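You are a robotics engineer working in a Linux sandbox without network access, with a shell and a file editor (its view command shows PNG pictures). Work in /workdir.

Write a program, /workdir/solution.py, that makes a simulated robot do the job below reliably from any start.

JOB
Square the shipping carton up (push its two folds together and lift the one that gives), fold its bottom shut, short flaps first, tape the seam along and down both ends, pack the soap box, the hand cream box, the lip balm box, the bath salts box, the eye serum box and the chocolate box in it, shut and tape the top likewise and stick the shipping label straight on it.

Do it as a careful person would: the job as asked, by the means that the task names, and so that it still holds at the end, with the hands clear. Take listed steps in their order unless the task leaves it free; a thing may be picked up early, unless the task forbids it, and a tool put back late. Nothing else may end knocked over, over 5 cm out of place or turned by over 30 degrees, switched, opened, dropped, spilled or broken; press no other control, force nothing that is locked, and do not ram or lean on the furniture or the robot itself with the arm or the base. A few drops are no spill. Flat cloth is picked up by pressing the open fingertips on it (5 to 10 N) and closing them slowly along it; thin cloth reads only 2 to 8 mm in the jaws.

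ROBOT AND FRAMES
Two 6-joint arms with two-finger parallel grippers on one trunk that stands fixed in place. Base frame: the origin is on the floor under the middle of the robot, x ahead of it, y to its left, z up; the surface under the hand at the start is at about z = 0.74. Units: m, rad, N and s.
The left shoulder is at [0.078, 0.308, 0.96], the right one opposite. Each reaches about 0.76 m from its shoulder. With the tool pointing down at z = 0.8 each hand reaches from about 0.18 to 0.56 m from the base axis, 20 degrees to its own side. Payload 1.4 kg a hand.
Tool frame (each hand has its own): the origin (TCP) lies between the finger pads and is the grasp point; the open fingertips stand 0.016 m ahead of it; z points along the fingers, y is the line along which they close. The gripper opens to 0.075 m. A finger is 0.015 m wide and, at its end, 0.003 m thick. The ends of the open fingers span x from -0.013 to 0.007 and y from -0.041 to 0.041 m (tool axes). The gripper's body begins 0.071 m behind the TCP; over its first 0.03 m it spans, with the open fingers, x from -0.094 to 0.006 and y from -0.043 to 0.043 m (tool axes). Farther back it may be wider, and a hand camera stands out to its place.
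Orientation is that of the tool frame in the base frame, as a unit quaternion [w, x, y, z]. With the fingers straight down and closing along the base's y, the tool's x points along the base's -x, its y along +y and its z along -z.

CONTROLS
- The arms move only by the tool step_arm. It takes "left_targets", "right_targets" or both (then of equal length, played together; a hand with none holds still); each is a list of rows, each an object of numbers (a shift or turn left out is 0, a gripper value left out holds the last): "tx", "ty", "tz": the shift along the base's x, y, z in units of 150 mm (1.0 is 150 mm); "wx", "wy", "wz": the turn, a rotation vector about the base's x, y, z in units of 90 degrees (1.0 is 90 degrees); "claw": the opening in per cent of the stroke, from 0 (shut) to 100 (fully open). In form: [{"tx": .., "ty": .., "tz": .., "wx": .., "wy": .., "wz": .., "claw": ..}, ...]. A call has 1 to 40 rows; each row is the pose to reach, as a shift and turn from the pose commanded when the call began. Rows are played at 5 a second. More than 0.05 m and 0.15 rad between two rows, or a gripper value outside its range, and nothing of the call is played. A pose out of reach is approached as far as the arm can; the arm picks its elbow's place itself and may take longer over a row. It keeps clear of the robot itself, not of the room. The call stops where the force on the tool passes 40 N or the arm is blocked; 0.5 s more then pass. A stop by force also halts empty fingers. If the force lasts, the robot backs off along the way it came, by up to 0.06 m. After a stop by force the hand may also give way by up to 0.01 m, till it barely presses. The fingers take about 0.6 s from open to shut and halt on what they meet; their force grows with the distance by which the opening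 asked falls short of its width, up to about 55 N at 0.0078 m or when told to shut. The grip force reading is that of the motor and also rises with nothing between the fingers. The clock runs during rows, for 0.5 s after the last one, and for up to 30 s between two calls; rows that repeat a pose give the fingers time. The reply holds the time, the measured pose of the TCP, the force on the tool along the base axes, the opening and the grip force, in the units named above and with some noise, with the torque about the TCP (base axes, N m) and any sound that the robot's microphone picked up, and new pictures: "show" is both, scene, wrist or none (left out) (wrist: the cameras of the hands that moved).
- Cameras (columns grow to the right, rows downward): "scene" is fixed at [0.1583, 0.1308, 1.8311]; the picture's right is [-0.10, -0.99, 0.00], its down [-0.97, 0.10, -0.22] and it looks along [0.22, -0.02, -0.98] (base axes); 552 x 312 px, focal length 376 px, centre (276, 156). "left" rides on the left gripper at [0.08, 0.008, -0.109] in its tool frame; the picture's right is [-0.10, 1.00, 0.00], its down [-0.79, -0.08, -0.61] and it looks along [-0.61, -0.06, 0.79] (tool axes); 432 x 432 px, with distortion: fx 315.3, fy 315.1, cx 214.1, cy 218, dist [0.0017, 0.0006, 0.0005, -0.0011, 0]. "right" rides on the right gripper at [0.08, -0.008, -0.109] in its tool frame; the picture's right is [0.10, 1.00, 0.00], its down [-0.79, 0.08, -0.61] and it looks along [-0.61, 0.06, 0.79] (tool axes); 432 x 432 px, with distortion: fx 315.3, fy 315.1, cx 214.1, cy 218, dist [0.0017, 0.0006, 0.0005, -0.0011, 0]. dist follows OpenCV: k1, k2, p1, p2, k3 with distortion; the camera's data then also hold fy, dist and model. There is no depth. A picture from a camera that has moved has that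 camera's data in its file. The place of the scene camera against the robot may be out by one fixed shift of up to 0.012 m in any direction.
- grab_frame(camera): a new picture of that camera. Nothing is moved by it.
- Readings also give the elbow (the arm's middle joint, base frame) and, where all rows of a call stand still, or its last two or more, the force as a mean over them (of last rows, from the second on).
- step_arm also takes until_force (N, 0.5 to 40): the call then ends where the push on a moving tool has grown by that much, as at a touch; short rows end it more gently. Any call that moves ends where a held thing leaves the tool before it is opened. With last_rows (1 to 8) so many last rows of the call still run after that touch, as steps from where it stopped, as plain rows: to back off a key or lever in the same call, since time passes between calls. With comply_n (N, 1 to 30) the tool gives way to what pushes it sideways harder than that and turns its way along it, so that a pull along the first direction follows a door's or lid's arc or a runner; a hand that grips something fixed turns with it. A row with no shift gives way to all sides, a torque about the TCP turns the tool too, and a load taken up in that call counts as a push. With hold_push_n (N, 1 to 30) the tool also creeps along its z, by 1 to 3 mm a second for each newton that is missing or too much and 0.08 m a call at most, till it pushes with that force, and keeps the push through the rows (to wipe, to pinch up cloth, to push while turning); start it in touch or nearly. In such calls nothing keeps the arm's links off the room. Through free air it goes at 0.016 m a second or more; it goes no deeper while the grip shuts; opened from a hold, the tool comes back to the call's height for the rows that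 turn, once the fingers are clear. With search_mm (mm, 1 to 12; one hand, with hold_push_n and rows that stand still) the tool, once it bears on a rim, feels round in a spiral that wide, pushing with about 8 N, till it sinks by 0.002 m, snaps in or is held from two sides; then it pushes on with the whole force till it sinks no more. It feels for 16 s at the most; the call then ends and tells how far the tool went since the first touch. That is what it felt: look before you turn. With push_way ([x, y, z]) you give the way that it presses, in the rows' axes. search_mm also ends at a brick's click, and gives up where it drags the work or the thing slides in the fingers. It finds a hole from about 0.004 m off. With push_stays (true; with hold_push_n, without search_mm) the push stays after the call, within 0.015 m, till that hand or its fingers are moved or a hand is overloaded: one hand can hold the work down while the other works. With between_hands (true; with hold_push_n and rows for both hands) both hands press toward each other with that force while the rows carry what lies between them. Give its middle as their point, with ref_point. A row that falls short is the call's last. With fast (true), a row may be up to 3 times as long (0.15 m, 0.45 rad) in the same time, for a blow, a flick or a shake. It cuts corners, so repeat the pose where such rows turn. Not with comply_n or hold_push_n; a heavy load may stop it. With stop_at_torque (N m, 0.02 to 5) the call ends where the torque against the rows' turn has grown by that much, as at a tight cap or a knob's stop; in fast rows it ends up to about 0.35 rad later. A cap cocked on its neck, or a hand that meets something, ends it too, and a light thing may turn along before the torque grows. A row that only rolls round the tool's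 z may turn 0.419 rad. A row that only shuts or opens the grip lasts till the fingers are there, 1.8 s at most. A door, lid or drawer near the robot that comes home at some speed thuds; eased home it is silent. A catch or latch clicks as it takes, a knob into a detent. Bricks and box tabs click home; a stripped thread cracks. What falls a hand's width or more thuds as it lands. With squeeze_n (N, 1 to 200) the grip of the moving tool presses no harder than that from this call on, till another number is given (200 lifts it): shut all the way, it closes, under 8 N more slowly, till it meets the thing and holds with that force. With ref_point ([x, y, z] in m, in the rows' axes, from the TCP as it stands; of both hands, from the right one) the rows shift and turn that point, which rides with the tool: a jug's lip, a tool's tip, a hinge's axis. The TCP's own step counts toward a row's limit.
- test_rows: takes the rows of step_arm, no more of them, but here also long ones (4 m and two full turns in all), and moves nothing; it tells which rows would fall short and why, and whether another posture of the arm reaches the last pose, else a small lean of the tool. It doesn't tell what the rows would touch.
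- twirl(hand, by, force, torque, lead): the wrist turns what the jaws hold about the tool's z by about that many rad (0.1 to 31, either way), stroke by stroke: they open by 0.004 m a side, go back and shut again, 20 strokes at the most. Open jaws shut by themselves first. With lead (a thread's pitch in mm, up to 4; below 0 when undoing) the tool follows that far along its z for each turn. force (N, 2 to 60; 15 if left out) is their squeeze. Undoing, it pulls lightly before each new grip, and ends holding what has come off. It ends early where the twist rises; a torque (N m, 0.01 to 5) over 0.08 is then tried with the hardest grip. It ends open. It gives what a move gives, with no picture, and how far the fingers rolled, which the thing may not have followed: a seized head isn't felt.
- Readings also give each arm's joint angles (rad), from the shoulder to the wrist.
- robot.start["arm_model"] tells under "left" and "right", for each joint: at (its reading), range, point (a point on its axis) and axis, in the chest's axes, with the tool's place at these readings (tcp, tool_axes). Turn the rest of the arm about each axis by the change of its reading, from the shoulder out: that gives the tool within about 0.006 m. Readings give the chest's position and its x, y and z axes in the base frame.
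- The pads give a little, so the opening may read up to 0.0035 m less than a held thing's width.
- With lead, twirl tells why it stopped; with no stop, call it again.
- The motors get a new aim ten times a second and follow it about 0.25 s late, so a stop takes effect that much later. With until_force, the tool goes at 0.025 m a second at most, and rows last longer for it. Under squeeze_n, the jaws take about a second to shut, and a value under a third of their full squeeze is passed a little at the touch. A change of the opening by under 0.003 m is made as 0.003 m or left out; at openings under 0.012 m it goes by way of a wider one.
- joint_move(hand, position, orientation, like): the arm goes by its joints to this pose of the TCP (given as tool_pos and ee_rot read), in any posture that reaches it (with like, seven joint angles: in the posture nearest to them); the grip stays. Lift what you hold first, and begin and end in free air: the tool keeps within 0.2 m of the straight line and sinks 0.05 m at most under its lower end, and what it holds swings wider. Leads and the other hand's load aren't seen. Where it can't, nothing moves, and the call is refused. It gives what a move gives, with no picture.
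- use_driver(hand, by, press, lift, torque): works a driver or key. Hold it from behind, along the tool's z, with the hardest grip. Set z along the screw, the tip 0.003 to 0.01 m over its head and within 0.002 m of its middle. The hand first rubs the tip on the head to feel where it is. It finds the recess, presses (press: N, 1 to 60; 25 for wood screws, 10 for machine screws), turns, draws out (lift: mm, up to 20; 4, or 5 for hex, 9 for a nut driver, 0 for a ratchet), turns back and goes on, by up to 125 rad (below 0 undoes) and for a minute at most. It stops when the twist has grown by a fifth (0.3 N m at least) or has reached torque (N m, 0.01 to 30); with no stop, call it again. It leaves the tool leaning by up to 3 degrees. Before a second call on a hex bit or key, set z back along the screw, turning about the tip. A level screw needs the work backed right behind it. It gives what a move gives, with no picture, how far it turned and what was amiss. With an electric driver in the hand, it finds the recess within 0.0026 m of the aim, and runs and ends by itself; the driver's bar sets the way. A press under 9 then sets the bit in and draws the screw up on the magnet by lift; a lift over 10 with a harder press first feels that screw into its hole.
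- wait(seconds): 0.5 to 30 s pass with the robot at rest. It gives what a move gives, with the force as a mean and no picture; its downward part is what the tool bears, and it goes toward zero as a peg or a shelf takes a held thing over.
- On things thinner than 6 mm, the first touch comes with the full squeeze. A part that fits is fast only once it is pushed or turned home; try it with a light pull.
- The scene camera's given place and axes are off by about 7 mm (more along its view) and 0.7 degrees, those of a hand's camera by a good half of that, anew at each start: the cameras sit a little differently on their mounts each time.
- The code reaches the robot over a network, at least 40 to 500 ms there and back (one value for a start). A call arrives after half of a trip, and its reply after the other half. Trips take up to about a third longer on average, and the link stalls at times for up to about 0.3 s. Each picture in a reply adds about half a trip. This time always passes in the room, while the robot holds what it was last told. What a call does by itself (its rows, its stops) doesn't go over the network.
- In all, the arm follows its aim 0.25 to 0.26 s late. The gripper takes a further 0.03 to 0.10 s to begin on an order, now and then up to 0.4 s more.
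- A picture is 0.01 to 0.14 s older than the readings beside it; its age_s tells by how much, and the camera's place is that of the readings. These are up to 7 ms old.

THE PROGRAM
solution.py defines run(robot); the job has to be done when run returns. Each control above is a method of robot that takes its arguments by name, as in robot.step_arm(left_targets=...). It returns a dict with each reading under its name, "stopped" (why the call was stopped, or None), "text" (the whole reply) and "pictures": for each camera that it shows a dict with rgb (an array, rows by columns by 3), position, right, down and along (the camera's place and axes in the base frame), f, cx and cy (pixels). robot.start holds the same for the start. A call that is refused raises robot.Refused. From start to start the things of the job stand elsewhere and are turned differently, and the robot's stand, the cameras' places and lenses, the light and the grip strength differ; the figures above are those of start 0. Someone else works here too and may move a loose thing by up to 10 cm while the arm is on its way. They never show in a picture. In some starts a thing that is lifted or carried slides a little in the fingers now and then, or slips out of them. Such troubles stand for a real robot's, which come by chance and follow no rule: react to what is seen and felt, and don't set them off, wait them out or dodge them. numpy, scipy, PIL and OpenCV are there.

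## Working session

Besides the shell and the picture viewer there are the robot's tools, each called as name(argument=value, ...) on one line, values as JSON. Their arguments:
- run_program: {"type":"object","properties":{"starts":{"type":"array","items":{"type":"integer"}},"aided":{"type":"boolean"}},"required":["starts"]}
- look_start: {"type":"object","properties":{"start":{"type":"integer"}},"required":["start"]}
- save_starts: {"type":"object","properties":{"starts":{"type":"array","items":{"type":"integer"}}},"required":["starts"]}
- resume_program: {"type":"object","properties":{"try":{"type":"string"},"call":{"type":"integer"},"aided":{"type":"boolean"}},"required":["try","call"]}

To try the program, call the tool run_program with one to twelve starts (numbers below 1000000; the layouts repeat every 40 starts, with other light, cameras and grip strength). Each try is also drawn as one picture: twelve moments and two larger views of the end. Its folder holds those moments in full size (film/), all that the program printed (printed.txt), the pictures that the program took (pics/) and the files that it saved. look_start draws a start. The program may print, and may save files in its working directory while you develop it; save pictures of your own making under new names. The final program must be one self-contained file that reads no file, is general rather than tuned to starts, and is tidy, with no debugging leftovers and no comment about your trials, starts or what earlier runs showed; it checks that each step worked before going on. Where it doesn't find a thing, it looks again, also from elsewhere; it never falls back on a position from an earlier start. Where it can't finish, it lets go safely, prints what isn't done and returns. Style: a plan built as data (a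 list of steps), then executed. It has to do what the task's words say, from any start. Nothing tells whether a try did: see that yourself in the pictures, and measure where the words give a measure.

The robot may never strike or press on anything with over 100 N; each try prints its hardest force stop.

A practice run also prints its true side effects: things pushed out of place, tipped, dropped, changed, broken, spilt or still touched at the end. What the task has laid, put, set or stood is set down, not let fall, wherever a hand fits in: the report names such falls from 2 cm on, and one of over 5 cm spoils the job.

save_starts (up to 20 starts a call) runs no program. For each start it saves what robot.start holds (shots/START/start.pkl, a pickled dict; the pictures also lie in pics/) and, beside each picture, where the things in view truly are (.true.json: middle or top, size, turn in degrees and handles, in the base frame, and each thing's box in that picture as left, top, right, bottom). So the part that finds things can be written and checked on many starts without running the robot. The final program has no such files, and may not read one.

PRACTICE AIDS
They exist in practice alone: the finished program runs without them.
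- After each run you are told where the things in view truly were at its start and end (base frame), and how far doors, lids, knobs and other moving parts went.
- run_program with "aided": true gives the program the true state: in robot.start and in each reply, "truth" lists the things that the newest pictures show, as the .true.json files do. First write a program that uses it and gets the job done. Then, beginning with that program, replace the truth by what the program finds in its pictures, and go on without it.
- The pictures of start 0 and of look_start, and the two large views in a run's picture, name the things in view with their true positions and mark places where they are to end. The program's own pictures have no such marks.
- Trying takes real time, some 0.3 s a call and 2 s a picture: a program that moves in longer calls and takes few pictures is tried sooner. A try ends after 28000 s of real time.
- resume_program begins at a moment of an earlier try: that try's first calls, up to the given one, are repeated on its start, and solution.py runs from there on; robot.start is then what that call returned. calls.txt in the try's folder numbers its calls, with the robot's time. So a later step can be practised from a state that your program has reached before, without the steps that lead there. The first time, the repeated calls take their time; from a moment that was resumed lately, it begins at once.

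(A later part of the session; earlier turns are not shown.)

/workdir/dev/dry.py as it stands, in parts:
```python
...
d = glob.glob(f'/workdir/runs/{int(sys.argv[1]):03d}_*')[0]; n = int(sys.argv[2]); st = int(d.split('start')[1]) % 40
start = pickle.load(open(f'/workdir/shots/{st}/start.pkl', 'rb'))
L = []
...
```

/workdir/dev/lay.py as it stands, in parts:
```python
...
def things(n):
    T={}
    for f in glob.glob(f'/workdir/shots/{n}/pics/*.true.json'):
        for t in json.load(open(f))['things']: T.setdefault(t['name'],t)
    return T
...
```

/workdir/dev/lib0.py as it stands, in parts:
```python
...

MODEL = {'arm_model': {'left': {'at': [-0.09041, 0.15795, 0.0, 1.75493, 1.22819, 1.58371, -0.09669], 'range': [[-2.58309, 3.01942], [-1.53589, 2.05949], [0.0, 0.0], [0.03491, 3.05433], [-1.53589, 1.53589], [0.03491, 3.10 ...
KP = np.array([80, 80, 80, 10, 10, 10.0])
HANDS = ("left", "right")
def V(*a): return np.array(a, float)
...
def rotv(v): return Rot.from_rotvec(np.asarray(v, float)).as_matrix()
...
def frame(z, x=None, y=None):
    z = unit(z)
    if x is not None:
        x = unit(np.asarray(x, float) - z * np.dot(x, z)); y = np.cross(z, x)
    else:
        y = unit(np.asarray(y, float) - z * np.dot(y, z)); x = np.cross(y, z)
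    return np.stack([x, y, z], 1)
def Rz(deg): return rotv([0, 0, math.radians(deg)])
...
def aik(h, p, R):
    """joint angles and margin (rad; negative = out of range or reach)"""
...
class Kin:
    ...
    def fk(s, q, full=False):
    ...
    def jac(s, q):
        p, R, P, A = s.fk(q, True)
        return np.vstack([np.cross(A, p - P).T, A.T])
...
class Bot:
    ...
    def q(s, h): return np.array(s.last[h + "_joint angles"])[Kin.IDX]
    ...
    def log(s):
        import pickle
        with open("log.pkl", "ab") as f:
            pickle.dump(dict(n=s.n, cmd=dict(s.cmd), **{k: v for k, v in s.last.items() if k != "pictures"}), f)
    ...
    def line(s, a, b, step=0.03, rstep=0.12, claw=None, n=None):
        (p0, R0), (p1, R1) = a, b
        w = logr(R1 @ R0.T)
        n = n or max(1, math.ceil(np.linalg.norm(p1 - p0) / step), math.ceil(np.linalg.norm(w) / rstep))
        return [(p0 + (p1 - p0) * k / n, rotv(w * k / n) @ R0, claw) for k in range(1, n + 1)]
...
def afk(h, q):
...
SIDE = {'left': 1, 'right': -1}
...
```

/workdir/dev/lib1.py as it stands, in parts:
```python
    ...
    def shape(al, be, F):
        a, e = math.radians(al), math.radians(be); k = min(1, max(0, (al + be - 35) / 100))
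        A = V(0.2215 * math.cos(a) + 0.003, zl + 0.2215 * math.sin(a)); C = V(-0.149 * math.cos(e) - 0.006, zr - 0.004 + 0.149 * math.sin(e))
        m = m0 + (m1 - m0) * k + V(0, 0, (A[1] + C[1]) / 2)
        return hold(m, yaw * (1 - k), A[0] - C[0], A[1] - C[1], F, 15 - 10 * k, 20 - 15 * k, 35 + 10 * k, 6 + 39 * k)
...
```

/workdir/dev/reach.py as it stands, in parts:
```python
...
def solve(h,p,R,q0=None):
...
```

View /tmp/m.png

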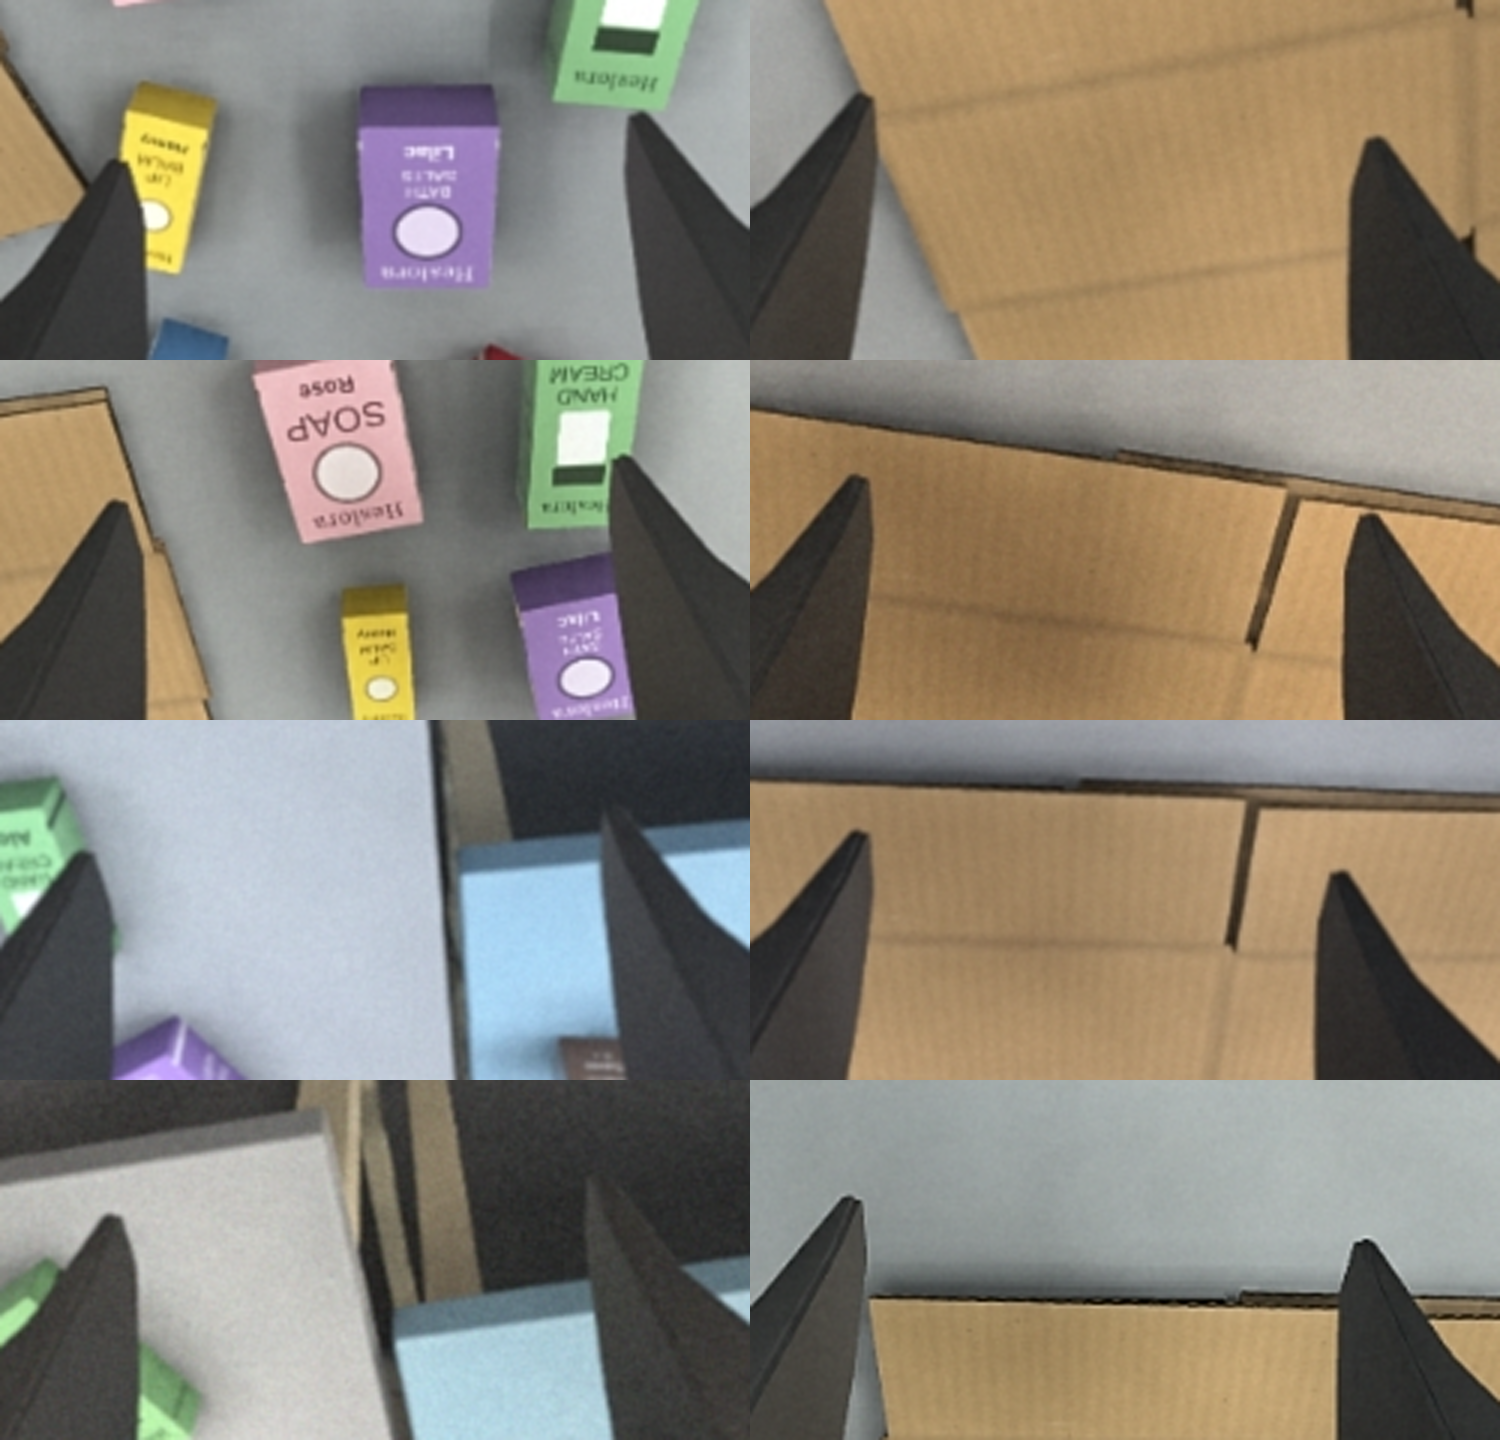

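```bash
cd /workdir/dev; cat > vis0.py <<'E'
CORNERS = np.array([(i, j, k) for i in (0, 1) for j in (0, 1) for k in (0, 1)], float)
def block(lo, hi): return np.array(lo, float) + CORNERS * (np.array(hi, float) - lo)
def placed(solids, x, y, yaw): return np.array(solids) @ Rz(yaw).T + V(x, y, 0)
TABLE = 0.74
def flat_solids():
    def panel(y0, y1, z0, z1, half):
        P = block((-half, y0, 0), (half, y1, 0.0035)); P[:, 2] += TABLE + np.where(CORNERS[:, 1] > 0, z1, z0); return P
    return np.array([panel(-0.035, 0.185, 0, 0, 0.123), panel(-0.185, -0.035, 0.005, 0, 0.115), panel(0.035, 0.185, 0.0087, 0.0035, 0.115), panel(-0.185, 0.035, 0.0087, 0.0087, 0.123)])
def chroma(rgb):
    L = np.log(cv2.GaussianBlur(rgb.astype(np.float32), (0, 0), 0.7) + 6)
    return np.stack([L[..., 0] - L[..., 1], L[..., 2] - L[..., 1]], -1), np.exp(L.mean(-1)) - 6
def ramp(x, a, b): return np.clip((x - a) / (b - a), 0, 1)
class View:
    def __init__(s, pic, blind=None):
        s.rgb = pic["rgb"]; s.C = np.array(pic["position"]); s.A = np.array([pic["right"], pic["down"], pic["along"]]).T
        s.A = Rot.from_matrix(s.A).as_matrix()
        s.f = V(pic["f"], pic.get("fy", pic["f"])); s.c = V(pic["cx"], pic["cy"])
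        ch, s.lum = chroma(s.rgb); w = np.median(ch[400:].reshape(-1, 2), 0) + V(-0.015, 0.015)
        near = (np.linalg.norm(ch - w, axis=-1) < 0.08) & (s.lum > 100)
        if near.sum() > 3000: w = np.median(ch[near], 0)
        ch = ch - w; s.sat = np.linalg.norm(ch, axis=-1); s.hue = np.degrees(np.arctan2(ch[..., 1], ch[..., 0]))
        s.blind = np.zeros(s.lum.shape, bool) if blind is None else blind
    def colour(s, hue, width, sat):
        return (ramp(np.abs((s.hue - hue + 180) % 360 - 180), width * 1.3, width * 0.7) * ramp(s.sat, sat * 0.5, sat * 1.5)).astype(np.float32)
    def project(s, P, C=None, A=None):
        d = (P - (s.C if C is None else C)) @ (s.A if A is None else A)
        return d[..., :2] / np.maximum(d[..., 2:], 0.02) * s.f + s.c
def raster(px, shape, scale=1.0):
    m = np.zeros(shape, np.uint8)
    for p in px: cv2.fillConvexPoly(m, cv2.convexHull(np.round(((p + 0.5) * scale - 0.5) * 16).astype(np.int32)), 1, shift=4)
    return m
def outline(px, shape, gap=7):
    """samples on the silhouette: solid, corner, corner, share, outward normal"""
    m = raster(px, shape); out = []
    for k, p in enumerate(px):
        hull = cv2.convexHull(p.astype(np.float32), returnPoints=False)[:, 0]; mid = p.mean(0)
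        for i, j in zip(hull, np.roll(hull, -1)):
            d = p[j] - p[i]; L = np.linalg.norm(d)
            if L < gap or L > 3000: continue
            n = V(d[1], -d[0]) / L; n *= np.sign(n @ (p[i] - mid) + 1e-9); t = (np.arange(int(L / gap)) + 0.5) / int(L / gap)
            out.append(np.c_[np.tile([k, i, j], (len(t), 1)), t, np.tile(n, (len(t), 1))])
    if not out: return np.zeros((0, 6))
    S = np.vstack(out); u = along(px, S)
    S = S[(u > 4).all(1) & (u[:, 0] < shape[1] - 5) & (u[:, 1] < shape[0] - 5)]; o = np.round(along(px, S) + 1.6 * S[:, 4:]).astype(int)
    return S[m[o[:, 1], o[:, 0]] == 0]
def along(P, S):
    k, i, j = S[:, :3].astype(int).T; return P[k, i] + S[:, 3:4] * (P[k, j] - P[k, i])
def edges(member, blind, u, n, reach, w=3):
    """offset along each normal of the best step out of the colour, and its strength"""
    t = np.arange(-reach - w, reach + w + 1, dtype=np.float32); q = (u[:, None] + t[None, :, None] * n[:, None]).astype(np.float32)
    m = cv2.remap(np.where(blind, np.float32(np.nan), member), q[..., 0], q[..., 1], cv2.INTER_LINEAR, borderValue=np.nan)
    N = 2 * reach + 1; step = sum(m[:, w - k:w - k + N] - m[:, w + k:w + k + N] for k in range(1, w + 1)) / w
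    seen = ~np.isnan(step[:, reach]); step = np.nan_to_num(step); a = np.arange(len(u))
    i = (step * (1 - 0.3 * np.abs(np.arange(N) - reach) / reach)).argmax(1); best = step[a, i]
    J = np.clip(i[:, None] + np.arange(-2, 3), 0, N - 1); wt = np.maximum(step[a[:, None], J] - 0.5 * best[:, None], 0) + 1e-9
    return (J * wt).sum(1) / wt.sum(1) - reach, best, seen
def fit(x, sigma, scene, members, reaches=(30, 20, 12, 8, 5, 4), extra=None, x0=None):
    """Gauss-Newton on silhouettes; scene(x) gives the projected solids in each view"""
    x = np.array(x, float); x0 = x.copy() if x0 is None else x0; sigma = np.array(sigma, float)
    for reach in reaches:
        obs = []; seen = 0
        for px, (member, blind) in zip(scene(x), members):
            S = outline(px, member.shape); u = along(px, S)
            d, strength, ok = edges(member, blind, u, S[:, 4:], reach) if len(S) else (np.zeros(0),) * 3
            good = strength > 0.45; seen += np.sum(ok); obs.append((S[good], (u[good] * S[good, 4:]).sum(1) + d[good]))
        res = lambda x: np.concatenate([(along(px, S) * S[:, 4:]).sum(1) - t for px, (S, t) in zip(scene(x), obs)])
        r = res(x); J = np.stack([(res(x + 1e-3 * s * e) - r) * 1e3 for s, e in zip(sigma, np.eye(len(x)))], 1); z = np.zeros(len(x))
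        for _ in range(6):
            w = 0.25 / (1 + ((r + J @ z) / max(1.0, reach / 4)) ** 2) ** 2 / max(1.0, reach / 4) ** 2
            H = J.T @ (w[:, None] * J) + np.eye(len(x)); z = -np.linalg.solve(H, J.T @ (w * r) + (x - x0) / sigma)
        x = x + z * sigma
    r = res(x)
    return x, dict(hit=float((np.abs(r) < 2).sum() / max(seen, 1)), n=int((np.abs(r) < 2).sum()), rms=float(np.sqrt(np.mean(np.minimum(r * r, 4)))) if len(r) else 9, cov=np.linalg.inv(H) * np.outer(sigma, sigma))
def finger_mask(rgbs):
    top = np.max([cv2.GaussianBlur(r.astype(np.float32), (0, 0), 0.8).mean(-1) for r in rgbs], 0)
    n, lab = cv2.connectedComponents((top < 118).astype(np.uint8)); return np.isin(lab, [lab[300, 60], lab[300, 370], lab[420, 216]]) & (lab > 0), top
E
cat > /tmp/idf.py <<'E'
import sys,pickle; sys.path.insert(0,'/workdir/dev')
exec(open('/workdir/dev/lib0.py').read()); exec(open('/workdir/dev/vis0.py').read()); from lay import things
from scipy.optimize import minimize
OUT=[]; ims=[]
for st in (13,0,5,19,27,31):
    D=pickle.load(open(f'/workdir/runs/059_start{st}/views.pkl','rb')); t=things(st)['shipping carton']; yaw=t['yaw']+90; c=V(*t['centre'])+Rz(yaw)@V(0,-0.075,0)
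    P=placed(flat_solids(),c[0],c[1],yaw)
    for h in HANDS:
        vs=[v for v in D['views'] if v['h']==h]; fm,top=finger_mask([v['pic']['rgb'] for v in vs]); bl=cv2.dilate(fm.astype(np.uint8),np.ones((7,7)))>0; bl[340:]=True
        ims.append(np.where(fm,0,top).astype(np.uint8))
        for v in vs:
            w=View(v['pic'],bl); m=w.colour(-58,16,0.19); b2=bl|(cv2.dilate((w.sat>0.62).astype(np.uint8),np.ones((5,5)))>0)
            p=v['pose'][0]
            def scene(x): R=rotv(x[:3]); return [w.project(P,p+x[3:]+R@(w.C-p),R@w.A)]
            ms=cv2.resize(np.where(b2,0,m-0.5).astype(np.float32),(108,108),interpolation=cv2.INTER_AREA)
            r=minimize(lambda a:-(ms*raster(scene(np.r_[a,0,0,0])[0],(108,108),0.25)).sum()+a@a*2000,np.zeros(3),method='Nelder-Mead',options=dict(initial_simplex=np.vstack([np.zeros(3),0.06*np.eye(3)]),xatol=2e-3,fatol=1))
            x,info=fit(np.r_[r.x,0,0,0],[0.08]*3+[0.02]*3,scene,[(m,b2)],x0=np.zeros(6))
            OUT.append(dict(st=st,h=h,q=v['q'],pose=v['pose'],x=x,info=info,C=w.C,A=w.A,cmd=v['cmd']))
            if st in (13,31): print(st,h[0],v['q'].round(1),'rot',np.degrees(x[:3]).round(1),'tcp',(x[3:]*1000).round(0),'+-',(np.sqrt(np.diag(info['cov']))*np.r_[[57]*3,[1000]*3]).round(1),'hit %.2f n %d rms %.2f'%(info['hit'],info['n'],info['rms']))
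pickle.dump(OUT,open('/tmp/idf.pkl','wb')); cv2.imwrite('/tmp/m.png',np.vstack([np.hstack(ims[i:i+4]) for i in (0,4,8)]))
E
time python3 /tmp/idf.py
```

```text
13 l [ 0.1  0.1  1.7  1.2  1.2 -1.8] rot [-0.6  0.9 -0.8] tcp [ 1.  7. -6.] +- [0.4 0.8 0.3 4.1 1.4 3.5] hit 1.01 n 78 rms 0.54
13 l [-0.2  0.4  1.4  1.3  0.9 -0.7] rot [ 0.5  0.8 -1. ] tcp [ 3.  1. -4.] +- [0.4 0.7 0.4 3.6 1.1 3.9] hit 0.90 n 83 rms 0.86
13 l [0.1 0.2 1.4 1.3 1.2 0.2] rot [ 1.4  1.3 -0.7] tcp [-0. 10.  1.] +- [0.7 1.  0.3 8.9 4.1 4.9] hit 0.80 n 82 rms 1.04
13 l [-0.1 -0.1  2.1  1.2  0.9 -0.9] rot [ 0.1  0.7 -1.3] tcp [ 5.  8. -4.] +- [0.5 0.7 0.3 1.6 1.5 6.8] hit 1.01 n 73 rms 0.48
13 l [0.  0.2 1.4 1.4 0.9 0.2] rot [ 0.7  1.1 -0.9] tcp [ 4.  7. -4.] +- [0.8 0.6 0.3 2.7 4.4 5.5] hit 0.85 n 99 rms 0.90
13 l [-0.1  0.3  1.6  1.3  1.2 -1.7] rot [-0.1  1.2 -1.2] tcp [ 3.  6. -2.] +- [0.3 0.6 0.3 3.5 1.2 2. ] hit 0.85 n 82 rms 0.90
13 l [-0.1  0.1  1.9  1.3  0.9  0.7] rot [ 1.2  2.  -1.5] tcp [6. 4. 5.] +- [1.  0.5 0.3 1.8 4.9 7. ] hit 0.81 n 86 rms 0.96
13 l [ 0.8  0.   1.5  1.3  1.8 -1.6] rot [ 1.7  1.  -1.1] tcp [ 6.  2. -1.] +- [0.8 1.3 0.2 7.6 5.6 5.6] hit 0.84 n 92 rms 0.95
13 l [0.2 0.2 1.6 1.3 1.2 1.1] rot [ 2.2  2.5 -1.4] tcp [5. 2. 4.] +- [0.8 0.7 0.3 3.  5.1 4.3] hit 0.87 n 99 rms 0.84
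13 l [ 0.2  0.1  1.9  0.7  1.4 -0.6] rot [ 0.9  0.9 -0.4] tcp [ 2.  4. -7.] +- [0.5 0.6 0.2 2.1 1.1 3.5] hit 0.88 n 94 rms 0.85
13 l [ 0.6 -0.4  2.1  0.8  1.6 -1.9] rot [ 0.8  2.  -0.9] tcp [11. 10. -1.] +- [1.  1.  0.2 5.2 5.  7.2] hit 0.87 n 91 rms 0.83
13 l [ 0.3 -0.3  2.4  0.5  1.2  1.5] rot [ 2.3  2.5 -1. ] tcp [2. 1. 2.] +- [0.7 0.9 0.5 1.4 5.4 6.7] hit 0.93 n 93 rms 0.95
13 l [ 0.  -0.1  2.4  0.4  0.6  0.7] rot [ 1.6  1.1 -0.2] tcp [ 2.  2. -3.] +- [ 1.1  0.9  0.7  2.3 13.3  6.6] hit 0.99 n 72 rms 0.63
13 l [ 0.6  0.1  1.6  1.   1.8 -1.2] rot [ 1.7  2.5 -1.1] tcp [14.  8.  3.] +- [0.6 1.  0.2 5.7 3.1 3.6] hit 0.82 n 99 rms 0.88
13 r [0.1 0.1 2.  0.8 1.  0.4] rot [0.2 2.1 2.7] tcp [ 1. -4. -0.] +- [0.4 0.5 0.2 1.  1.2 3.7] hit 0.98 n 103 rms 0.59
13 r [ 0.5 -0.4  2.2  0.6  1.6 -0.3] rot [-3.4  3.3  2.3] tcp [ 4. -6. -5.] +- [0.5 0.6 0.4 1.4 1.9 5.1] hit 0.92 n 96 rms 0.82
13 r [ 0.6  0.1  1.8  0.9  1.7 -1.1] rot [-2.   2.9  2.4] tcp [  5. -12.  -9.] +- [0.4 0.8 0.2 3.5 1.1 3.6] hit 0.85 n 96 rms 0.87
13 r [ 0.4 -0.1  2.1  0.7  1.4 -0.2] rot [-1.9  2.7  3.1] tcp [  2. -11.  -6.] +- [0.3 0.5 0.2 1.1 1.1 3.6] hit 0.91 n 98 rms 0.88
13 r [0.1 0.3 1.5 1.2 1.  0.7] rot [0.5 2.7 2.5] tcp [ 6. -2. -0.] +- [0.5 0.9 0.2 3.7 1.9 4.8] hit 0.84 n 105 rms 0.98
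13 r [ 0.1 -0.2  2.2  0.6  0.7  1.3] rot [-0.6  1.7  1.7] tcp [ 6.  4. -2.] +- [0.6 0.6 0.3 1.9 3.7 4.7] hit 0.94 n 102 rms 0.80
13 r [ 0.1  0.1  1.7  1.   1.3 -1.3] rot [-0.2  2.7  2.6] tcp [  3.  -6. -11.] +- [0.3 0.7 0.3 3.7 1.5 2.6] hit 0.89 n 70 rms 0.88
13 r [0.  0.4 1.6 0.9 0.9 0.3] rot [0.9 1.1 3.8] tcp [ 3. -1. -8.] +- [ 0.8  1.1  0.7 10.5  1.   6.4] hit 0.94 n 76 rms 0.91
13 r [ 0.8 -0.4  2.1  0.6  1.9 -0.9] rot [-3.9  2.   2.1] tcp [  9. -14. -11.] +- [ 0.6  1.5  0.3  5.7  2.1 10. ] hit 1.00 n 74 rms 0.68
13 r [-0.1  0.1  2.2  0.8  0.7  1.4] rot [0.8 0.9 1.6] tcp [ 5.  2. -0.] +- [0.5 1.8 0.2 6.1 2.5 8.5] hit 0.84 n 97 rms 0.91
13 r [ 0.4  0.4  1.5  0.7  1.5 -1.5] rot [-2.3  1.4  2. ] tcp [ -1.  -5. -12.] +- [0.3 0.9 0.2 4.2 1.  1.9] hit 0.81 n 95 rms 0.97
13 r [-0.2  0.4  1.5  1.3  0.7 -1.1] rot [1.  0.7 2.1] tcp [ 5.  3. -4.] +- [0.3 0.8 0.5 3.9 1.8 3.7] hit 1.00 n 65 rms 0.63
13 r [ 0.2 -0.3  2.2  0.8  1.3 -1.7] rot [-0.8  1.8  2.3] tcp [  3.  -1. -13.] +- [0.3 1.1 0.3 4.  2.1 5.4] hit 0.87 n 79 rms 0.95
13 r [ 0.1 -0.3  2.1  1.   1.1  0.9] rot [0.3 1.7 3.6] tcp [ 3. -4. -9.] +- [0.5 0.9 0.4 1.9 2.4 7.8] hit 0.94 n 102 rms 0.91
31 l [ 0.   0.1  1.8  1.2  1.2 -1.8] rot [-0.6  0.2 -0.5] tcp [ 6. -1.  1.] +- [0.5 1.4 0.3 6.7 2.1 5.9] hit 0.88 n 66 rms 0.84
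31 l [0.1 0.1 2.  0.8 1.  0.4] rot [-1.2 -1.3 -0.2] tcp [ 5.  8. -5.] +- [0.5 0.6 0.3 0.9 1.4 4.3] hit 0.96 n 114 rms 0.69
31 l [ 0.5 -0.4  2.2  0.6  1.6 -0.3] rot [-1.1 -0.5 -0.7] tcp [5. 5. 4.] +- [0.6 0.5 0.5 2.2 4.2 4.2] hit 0.99 n 83 rms 0.63
31 l [ 0.6  0.1  1.8  0.9  1.7 -1.1] rot [-0.8  0.8 -0.3] tcp [ 8. -2.  2.] +- [0.5 1.  0.2 4.3 1.6 4.5] hit 0.82 n 108 rms 1.00
31 l [ 0.5 -0.1  2.1  0.7  1.4 -0.1] rot [-1.  -1.1 -0.8] tcp [ 6. -2. -2.] +- [0.4 0.5 0.4 1.2 1.9 3.6] hit 0.87 n 99 rms 0.88
31 l [0.1 0.3 1.5 1.2 1.  0.6] rot [-0.5 -1.  -0.3] tcp [ 4.  6. -2.] +- [0.5 0.9 0.2 3.6 2.4 5. ] hit 0.92 n 102 rms 0.83
31 l [ 0.1 -0.2  2.3  0.5  0.7  1.3] rot [-0.3 -1.1  0.4] tcp [ 1.  5. -0.] +- [0.7 0.5 0.4 1.8 4.7 4. ] hit 0.95 n 104 rms 0.78
31 l [ 0.8  0.   1.5  1.3  1.8 -1.6] rot [0.1 0.  0. ] tcp [ -1. -11.  -3.] +- [0.8 1.3 0.3 7.9 5.1 6.8] hit 0.88 n 90 rms 0.91
31 l [ 0.1 -0.   1.9  0.8  1.3 -1.7] rot [-0.6 -0.8 -0.5] tcp [ 1. -1. -1.] +- [0.4 0.8 0.4 4.5 1.3 3. ] hit 0.86 n 78 rms 0.94
31 l [ 0.8 -0.5  2.2  0.6  1.9 -0.9] rot [-1.  -0.9 -0.7] tcp [-1.  1. -1.] +- [ 1.1  1.5  0.6  6.5 13.5 10.3] hit 1.02 n 57 rms 0.63
31 l [ 0.2  0.1  1.9  0.7  1.4 -0.7] rot [-0.7 -0.7 -0.6] tcp [ 6. -3. -1.] +- [0.4 0.7 0.2 2.5 1.  3.8] hit 0.88 n 92 rms 0.90
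31 l [ 0.6 -0.4  2.1  0.8  1.6 -1.9] rot [-0.5  0.5 -0.2] tcp [ 3. -2.  1.] +- [0.9 1.4 0.2 7.1 4.1 9.1] hit 0.82 n 79 rms 0.96
31 l [-0.2  0.4  1.5  1.3  0.7 -1.1] rot [-1.  -1.5 -0.6] tcp [ 7.  3. -3.] +- [0.5 0.8 0.5 3.8 1.6 4.4] hit 0.99 n 69 rms 0.83
31 l [ 0.2 -0.3  2.2  0.8  1.3 -1.7] rot [-1.  -0.5 -0.3] tcp [ 2. -1. -2.] +- [0.5 0.9 0.3 3.5 1.9 5.6] hit 0.87 n 69 rms 0.88
31 r [-0.1 -0.4  2.2  0.8  0.9  1.2] rot [-0.7 -1.5 -1.6] tcp [-4. -4.  6.] +- [ 0.7  2.   0.4  5.6  4.6 15.8] hit 0.84 n 78 rms 0.91
31 r [-0.2  0.4  1.4  1.4  0.9 -0.7] rot [-1.8 -0.7 -1.1] tcp [-6. -8.  2.] +- [0.4 0.7 0.4 3.1 1.4 4.8] hit 0.91 n 75 rms 0.76
31 r [0.1 0.2 1.4 1.3 1.2 0.2] rot [ 0.6 -1.4 -0.7] tcp [  5. -11.  -1.] +- [ 0.8  1.3  0.5 11.4  3.9  6.3] hit 0.89 n 86 rms 0.99
31 r [-0.1 -0.1  2.1  1.2  0.9 -0.9] rot [-1.6 -1.  -0.7] tcp [ -5. -18.   3.] +- [0.5 0.7 0.4 2.2 2.1 7.4] hit 0.91 n 70 rms 0.80
31 r [0.  0.2 1.5 1.4 0.9 0.2] rot [-1.4 -0.3 -1.3] tcp [-2. -9.  8.] +- [0.7 0.8 0.3 3.  3.3 6.5] hit 0.87 n 98 rms 0.89
31 r [-0.1  0.3  1.6  1.3  1.2 -1.7] rot [-1.3 -1.9 -2.1] tcp [ -3. -12.   3.] +- [0.4 1.  0.4 5.  1.5 4.1] hit 0.86 n 66 rms 0.83
31 r [ 0.1  0.1  1.7  1.   1.3 -1.3] rot [-0.  -2.5 -2.9] tcp [ -6. -10.   6.] +- [0.4 1.2 0.3 5.4 1.6 4.8] hit 0.88 n 71 rms 0.89
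31 r [0.7 0.1 1.7 1.  1.9 0.2] rot [ 2.2 -3.3 -1.6] tcp [-9.  2.  6.] +- [0.8 0.7 0.9 2.5 6.2 5.6] hit 0.86 n 75 rms 0.87
31 r [0.  0.4 1.6 0.9 0.9 0.2] rot [-0.5 -0.7  0.2] tcp [ 1. -5.  2.] +- [0.6 1.1 0.4 8.1 1.3 4.2] hit 0.91 n 95 rms 0.96
31 r [ 0.3  0.2  1.7  0.9  1.1 -1.2] rot [-0.4 -2.1 -2.7] tcp [-6. -6.  4.] +- [0.6 0.7 0.3 3.1 5.4 2.9] hit 1.00 n 75 rms 0.46
31 r [-0.1  0.1  2.2  0.8  0.7  1.4] rot [-1.2  0.6 -0.7] tcp [ 4. -7. 11.] +- [0.5 1.  0.2 3.2 2.  6.1] hit 0.89 n 104 rms 0.82
31 r [ 0.2 -0.3  2.4  0.5  1.2  1.5] rot [-0.  -2.2 -2.1] tcp [-0. -2. 10.] +- [ 0.7  1.9  0.6  1.6  5.9 14.7] hit 0.88 n 92 rms 0.98
31 r [ 0.  -0.1  2.4  0.4  0.6  0.7] rot [-1.1 -0.2 -0.7] tcp [-9. -1. 11.] +- [0.8 0.6 0.6 2.  8.7 5.7] hit 0.98 n 80 rms 0.65
31 r [ 0.6  0.1  1.6  1.   1.8 -1.2] rot [ 2.6 -2.2 -2.6] tcp [ -3. -10.  13.] +- [0.5 0.9 0.2 4.8 2.3 4. ] hit 0.82 n 111 rms 0.98
real	0m8.908s
user	0m8.676s
sys	0m0.172s
```

```bash
cd /workdir/dev; cat > /tmp/idf2.py <<'E'
import sys,pickle; sys.path.insert(0,'/workdir/dev')
exec(open('/workdir/dev/lib0.py').read()); from lay import things
from scipy.optimize import least_squares
O=pickle.load(open('/tmp/idf.pkl','rb')); sts=(13,0,5,19,27,31)
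K={(st,h):Kin(pickle.load(open(f'/workdir/shots/{st}/start.pkl','rb')),h) for st in sts for h in HANDS}
cen={}
for st in sts: t=things(st)['shipping carton']; cen[st]=V(*t['centre'])+Rz(t['yaw']+90)@V(0,-0.075,0)
e=[]
for o in O:
    k=K[o['st'],o['h']]; o['J']=k.jac(o['q']); p,R,P,A=k.fk(o['q'],True); o['R']=o['pose'][1]
    com=[(P[1]+P[2])/2,(P[2]+P[3])/2,P[3]*0.5+P[4]*0.5,P[4],P[5]*0.55+p*0.45]; m=[1.5,1.0,0.45,0.4,0.8]
    o['tau']=np.array([sum(np.cross(com[j]-P[i],V(0,0,-9.8*m[j]))@A[i] for j in range(max(i-1,0),5)) for i in range(6)])
    o['W']=np.linalg.cholesky(np.linalg.inv(o['info']['cov'])).T
    o['lag']=aik(o['h'],*o['cmd'])[0]-aik(o['h'],*o['pose'])[0]
    e.append(np.r_[(afk(o['h'],o['q'])[0]-o['pose'][0])*1000,(p-o['pose'][0])*1000])
print('afk/kin vs reading',np.mean(e,0).round(1),np.std(e,0).round(1)); print('tau',np.array([o['tau'] for o in O]).mean(0).round(2),np.array([o['tau'] for o in O]).std(0).round(2), 'lag',np.degrees(np.std([o['lag'] for o in O],0)).round(2))
def run(flex,back,base=0):
    def unpack(z): return z[:12],z[12:12+18].reshape(6,3),z[30:].reshape(12,18)
    SIG=np.r_[[0.02]*6,[0.02]*6,[0.0005,0.0005,0.006]*6,np.tile(np.r_[[0.05]*6,[0.006]*3,[0.005]*3,[0.01*base+1e-9]*3,[0.005*base+1e-9]*3],12)]
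    def res(zz):
        g,cs,a=unpack(zz*SIG); r=[]
        for o in O:
            i=sts.index(o['st']); u=a[2*i+HANDS.index(o['h'])]; dq=u[:6]+flex*g[:6]*o['tau']+back*g[6:]*np.sign(o['lag'] if back==1 else o['tau'])/back**1 if back else u[:6]+flex*g[:6]*o['tau']
            d=o['J']@dq; p=o['pose'][0]; rc=o['R']@u[9:12]
            rot=d[3:]+rc-V(0,0,cs[i,2])+u[12:15]; tr=d[:3]+o['R']@u[6:9]+np.cross(rc,p-o['C'])-V(cs[i,0],cs[i,1],0)-np.cross(V(0,0,cs[i,2]),p-cen[o['st']])+u[15:]+np.cross(u[12:15],p-V(0.06,0.3*SIDE[o['h']],0.9))
            r.append(o['W']@(np.r_[rot,tr]-o['x']))
        return np.r_[np.concatenate(r),zz]
    z=np.zeros(len(SIG)); r0=res(z); J=np.stack([res(z+e)-r0 for e in np.eye(len(z))],1); z=-np.linalg.lstsq(J,r0,rcond=None)[0]; r=res(z)[:6*len(O)]
    g,cs,a=unpack(z*SIG); print(f'flex {flex} back {back} base {base}: chi rms {np.sqrt(np.mean(r*r)):.2f} (none {np.sqrt(np.mean(r0[:len(r)]**2)):.1f}) flex deg/Nm',np.degrees(g[:6]).round(2),'back',np.degrees(g[6:]).round(2)); return a
run(0,0); run(1,1); run(1,2); run(1,0,1); a=run(1,0)
print(np.c_[np.degrees(a[:,:6]),a[:,6:9]*1000,np.degrees(a[:,9:12])].round(1))
E
python3 /tmp/idf2.py
```

```text
afk/kin vs reading [ 0.1  0.   0.1 -0.   0.1  0. ] [0.2 0.2 0.3 0.2 0.3 0.3]
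tau [ 0.    5.73  5.83  0.64  0.23 -0.01] [0.   1.97 0.4  0.36 0.3  0.07] lag [0.25 0.34 0.39 0.34 0.33 0.36]
flex 0 back 0 base 0: chi rms 2.00 (none 18.9) flex deg/Nm [0. 0. 0. 0. 0. 0.] back [0. 0. 0. 0. 0. 0.]
flex 1 back 1 base 0: chi rms 1.90 (none 18.9) flex deg/Nm [ 0.    0.01 -0.04  0.23 -0.03  1.24] back [-0.1  -0.01 -0.01 -0.01  0.01  0.03]
flex 1 back 2 base 0: chi rms 1.95 (none 18.9) flex deg/Nm [ 0.    0.01 -0.06  0.2  -0.15  0.82] back [-0.    0.27  0.12  0.12  0.    0.03]
flex 1 back 0 base 1: chi rms 1.50 (none 18.9) flex deg/Nm [ 0.    0.06 -0.01  0.32  0.15  1.47] back [-0. -0. -0. -0. -0. -0.]
flex 1 back 0 base 0: chi rms 1.98 (none 18.9) flex deg/Nm [ 0.    0.01 -0.07  0.26 -0.17  1.16] back [-0. -0.  0. -0. -0. -0.]
[[  0.2   0.8  -0.3   1.7   0.9  -1.3   2.7   0.5  -1.6  -0.4  -0.6  -0. ]
 [ -0.9   0.6  -0.2   3.   -0.8  -3.1  -0.3  -0.3   3.7  -0.1   0.4  -0. ]
 [ -0.1   0.1   0.4   0.7  -0.7  -0.4  -0.2  -3.5   4.9  -0.4   0.2   0.1]
 [ -1.2   0.7   0.5   2.4   0.4   3.4   0.5  -0.3   0.5  -0.2  -0.1   0. ]
 [  0.9   0.3  -0.3   0.9   1.7  -4.2   4.1   4.3  -6.2  -0.3  -0.6   0. ]
 [ -1.6   0.6   0.1   1.8  -2.7  -1.3   2.5   1.4   2.5  -0.3   0.    0. ]
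 [ -2.5   2.   -0.8   3.5  -2.3   6.   -0.5   1.8  -3.6  -0.   -0.9  -0.1]
 [  1.3  -0.7   1.3  -2.6   1.6   0.6  -2.8  -3.8  -6.7   0.1  -0.4   0. ]
 [ -0.7   1.8  -1.2   2.5   2.7   2.   -0.8  -1.1  -5.2  -0.1  -0.4   0. ]
 [  1.5  -0.7   1.4  -3.4   0.6  -0.5  -0.6  -1.1  -3.4   0.3  -0.3  -0. ]
 [ -0.3   0.2   0.3  -0.9  -0.1  -0.6  -2.3   3.6   1.1   0.4  -0.4  -0. ]
 [  0.9  -0.2   0.8  -2.8   1.9   2.9   7.6   2.3 -15.5  -0.    0.1   0. ]]
```

```bash
cd /workdir
cat > /tmp/top.py <<'E'
import sys,pickle,numpy as np,cv2
def top(n,s=330,x0=0.1,x1=0.9,y0=-0.65,y1=0.7):
    c=pickle.load(open(f'/workdir/shots/{n}/start.pkl','rb'))['pictures']['scene']
    X,Y=np.meshgrid(np.arange(x1,x0,-1/s),np.arange(y1,y0,-1/s),indexing='ij'); d=np.stack([X,Y,0*X+0.74],-1)-c['position']
    z=d@c['along']; im=cv2.remap(c['rgb'][...,::-1].copy(),(d@c['right']/z*c['f']+c['cx']).astype(np.float32),(d@c['down']/z*c['f']+c['cy']).astype(np.float32),cv2.INTER_LINEAR)
    for x in (0.2,0.4,0.6,0.8): cv2.line(im,(0,int((x1-x)*s)),(999,int((x1-x)*s)),(0,0,255),1)
    for y in (-0.4,0,0.4): cv2.line(im,(int((y1-y)*s),0),(int((y1-y)*s),999),(0,0,255),1)
    cv2.putText(im,str(n),(3,18),0,0.6,(0,255,255),2); return im
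L=[int(a) for a in sys.argv[1:]]
cv2.imwrite('/tmp/m.png',np.vstack([np.hstack([top(n) for n in L[i:i+4]]) for i in range(0,len(L),4)]))
E
python3 /tmp/top.py 0 4 6 10 13 14 15 17 19 20 22 24 26 28 34 35 36 37 38 12
```

```text
(no output)
```

View /tmp/m.png

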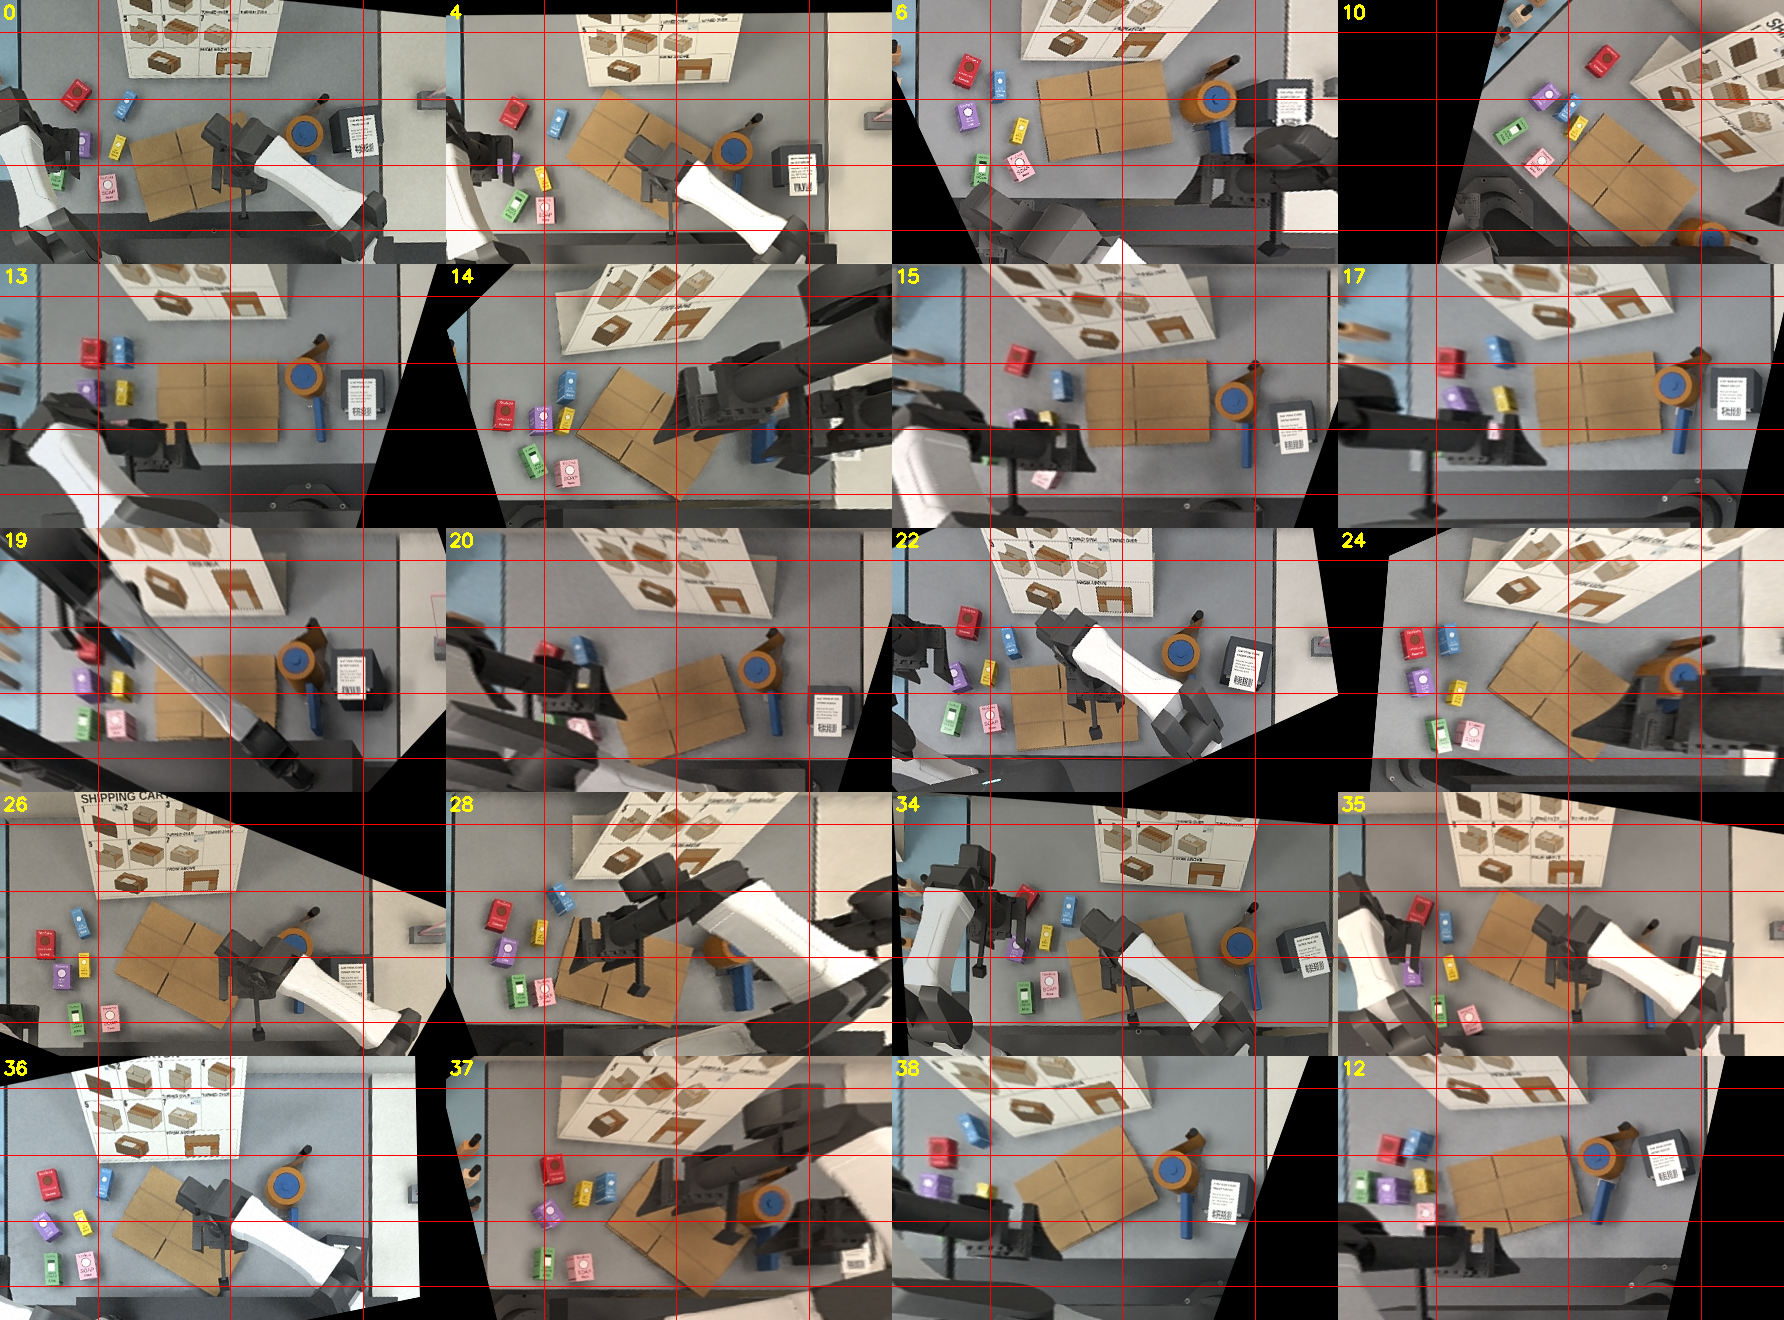

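```bash
cd /workdir/dev
cat >> /tmp/idf2.py <<'E'
a=run(1,0,1); print(np.c_[np.degrees(a[:,:6]),a[:,6:9]*1000,np.degrees(a[:,9:15]),a[:,15:]*1000].round(1))
for st in sts:
    E=np.array([o['pose'][0]-o['cmd'][0] for o in O if o['st']==st])*1000; L=np.degrees([o['lag'] for o in O if o['st']==st]); print(st,'pos err mean',E.mean(0).round(1),'std',E.std(0).round(1),'max',np.abs(E).max().round(0),'lag',L.mean(0).round(2),L.std(0).round(2))
exec(open('/workdir/dev/vis0.py').read())
for st in sts:
    D=pickle.load(open(f'/workdir/runs/059_start{st}/views.pkl','rb'))
    for h in HANDS:
        vs=[v for v in D['views'] if v['h']==h]; fm,top=finger_mask([v['pic']['rgb'] for v in vs]); w=View(vs[0]['pic']); p,R=vs[0]['pose']; out=[]
        for s in (-1,1):
            u=w.project(p+R@V(0.005,s*0.039,0.016)); x0,y0=int(u[0])-25,int(u[1])-25; m=fm[y0:y0+50,x0:x0+50]; r=np.where(m.any(1))[0][0]; out+= [x0+np.where(m[r:r+3])[1].mean()-u[0],y0+r-u[1]]
        print(st,h[0],np.round(out,1),(1000*R.T@(w.C-p)).round(1))
E
python3 /tmp/idf2.py | tail -31
```

```text
flex 1 back 0 base 1: chi rms 1.50 (none 18.9) flex deg/Nm [ 0.    0.06 -0.01  0.32  0.15  1.47] back [-0. -0. -0. -0. -0. -0.]
[[  0.7  -1.1   0.9   1.4   0.7  -0.8   0.2  -0.9  -0.2  -0.6  -0.3  -0.   -0.5   0.4   0.   12.7   6.8  -0.8]
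 [  0.2  -0.6   0.5   3.   -0.8  -2.5  -0.4  -0.    2.4  -0.1   0.5  -0.    0.3  -0.6  -0.   16.3  -4.7  -5.9]
 [  0.1  -1.7   0.6   1.3  -1.1   0.4  -3.8  -0.4   3.7   0.    0.7   0.   -0.5  -0.6  -0.    7.3   8.8 -11. ]
 [  0.3  -0.3   1.2   2.3   0.4   3.7  -0.3   1.4  -1.5   0.    0.    0.    0.5  -0.    0.   19.1  -3.2  -1.1]
 [  1.2  -0.    0.6   0.4   1.7  -3.9   2.6   4.   -8.3  -0.3  -0.4   0.   -0.7  -0.5  -0.    9.6   2.2  -0.4]
 [ -0.8  -0.4   0.4   1.7  -2.9  -0.8   2.7   1.5   3.1  -0.3   0.    0.   -0.2  -0.   -0.   10.2  -6.4   0.4]
 [ -0.7  -0.2  -0.4   4.1  -2.5   6.2  -2.4   3.   -4.7   0.1  -0.6  -0.1   0.   -0.6  -0.   11.1   8.4 -11.3]
 [  0.6  -0.3   0.7  -2.8   1.8   1.   -5.4  -2.2  -3.9   0.3  -0.1   0.    1.1  -0.4   0.   -5.   -1.5  -3.3]
 [  0.2  -0.   -0.4   3.    2.8   1.7  -1.6   0.   -9.3   0.   -0.3  -0.   -0.5   0.2  -0.   11.7  -2.7  -5.7]
 [  0.6   0.3   0.7  -3.8   0.5  -0.5  -3.   -0.7  -0.9   0.4  -0.   -0.    0.9  -1.1   0.   -9.3  -2.7  -3. ]
 [  0.1   0.    0.3  -1.3  -0.3  -0.4  -5.2   2.9   3.2   0.3  -0.1  -0.   -0.5  -0.5   0.1  -2.    5.   -2.3]
 [  1.2  -0.8   1.   -3.3   1.7   3.1   5.8   3.9 -10.7   0.3   0.2   0.    0.5  -0.1   0.1  -2.9  -7.   -0.1]]
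13 pos err mean [-0.2 -0.3 -0.4] std [1.3 1.1 1.4] max 4.0 lag [-0.04 -0.    0.01 -0.06 -0.05 -0.1 ] [0.25 0.37 0.49 0.38 0.34 0.33]
0 pos err mean [-0.1  0.3 -0.5] std [1.  1.  1.4] max 5.0 lag [ 0.01 -0.05 -0.04  0.06  0.03 -0.  ] [0.27 0.36 0.36 0.33 0.28 0.34]
5 pos err mean [ 0.1 -0.2  0. ] std [1.2 1.  1.5] max 3.0 lag [ 0.03  0.07  0.01 -0.02 -0.01  0.01] [0.24 0.35 0.42 0.35 0.34 0.32]
19 pos err mean [-0.1  0.1 -0.2] std [1.4 1.3 1.3] max 4.0 lag [ 0.03 -0.02  0.01 -0.03 -0.03 -0.01] [0.32 0.3  0.34 0.34 0.34 0.42]
27 pos err mean [-0.3 -0.1 -0.1] std [1.1 0.7 1.3] max 4.0 lag [-0.01  0.01  0.03 -0.07 -0.02 -0.01] [0.2  0.26 0.33 0.31 0.36 0.38]
31 pos err mean [-0.   0.3 -0. ] std [1.  0.9 1. ] max 3.0 lag [ 0.06 -0.    0.04 -0.08  0.02  0.09] [0.2  0.36 0.36 0.3  0.3  0.34]
13 l [-2.5 -1.6 -1.8 -2.7] [  80.3    7.1 -109.3]
13 r [-7.1  6.2 -3.6  4.7] [  79.9   -8.9 -109.8]
0 l [-0.2  6.6  5.1  5.1] [  79.6    8.  -109.2]
0 r [-4.5  0.  -2.2  0.5] [  78.7   -8.5 -109.3]
5 l [-4.2 -4.2 -9.2 -4.1] [  80.7    7.7 -109.7]
5 r [-7.4  3.2 -3.5  4.2] [  81.    -8.1 -109.2]
19 l [ -2.7 -11.2  -1.1 -11. ] [  80.2    9.6 -109. ]
19 r [  7.2 -11.1   7.7  -9.3] [  79.2   -7.5 -108.5]
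27 l [  3.1 -10.2  -1.   -9.7] [  79.4    7.7 -109. ]
27 r [ 7.8 -0.4 11.2  1.3] [  79.2   -7.7 -108.9]
31 l [-10.4  -4.8  -1.4  -4.7] [  80.1    8.9 -109.1]
31 r [ -2.2   1.8 -11.3   1.7] [  80.1   -7.  -108.1]
```

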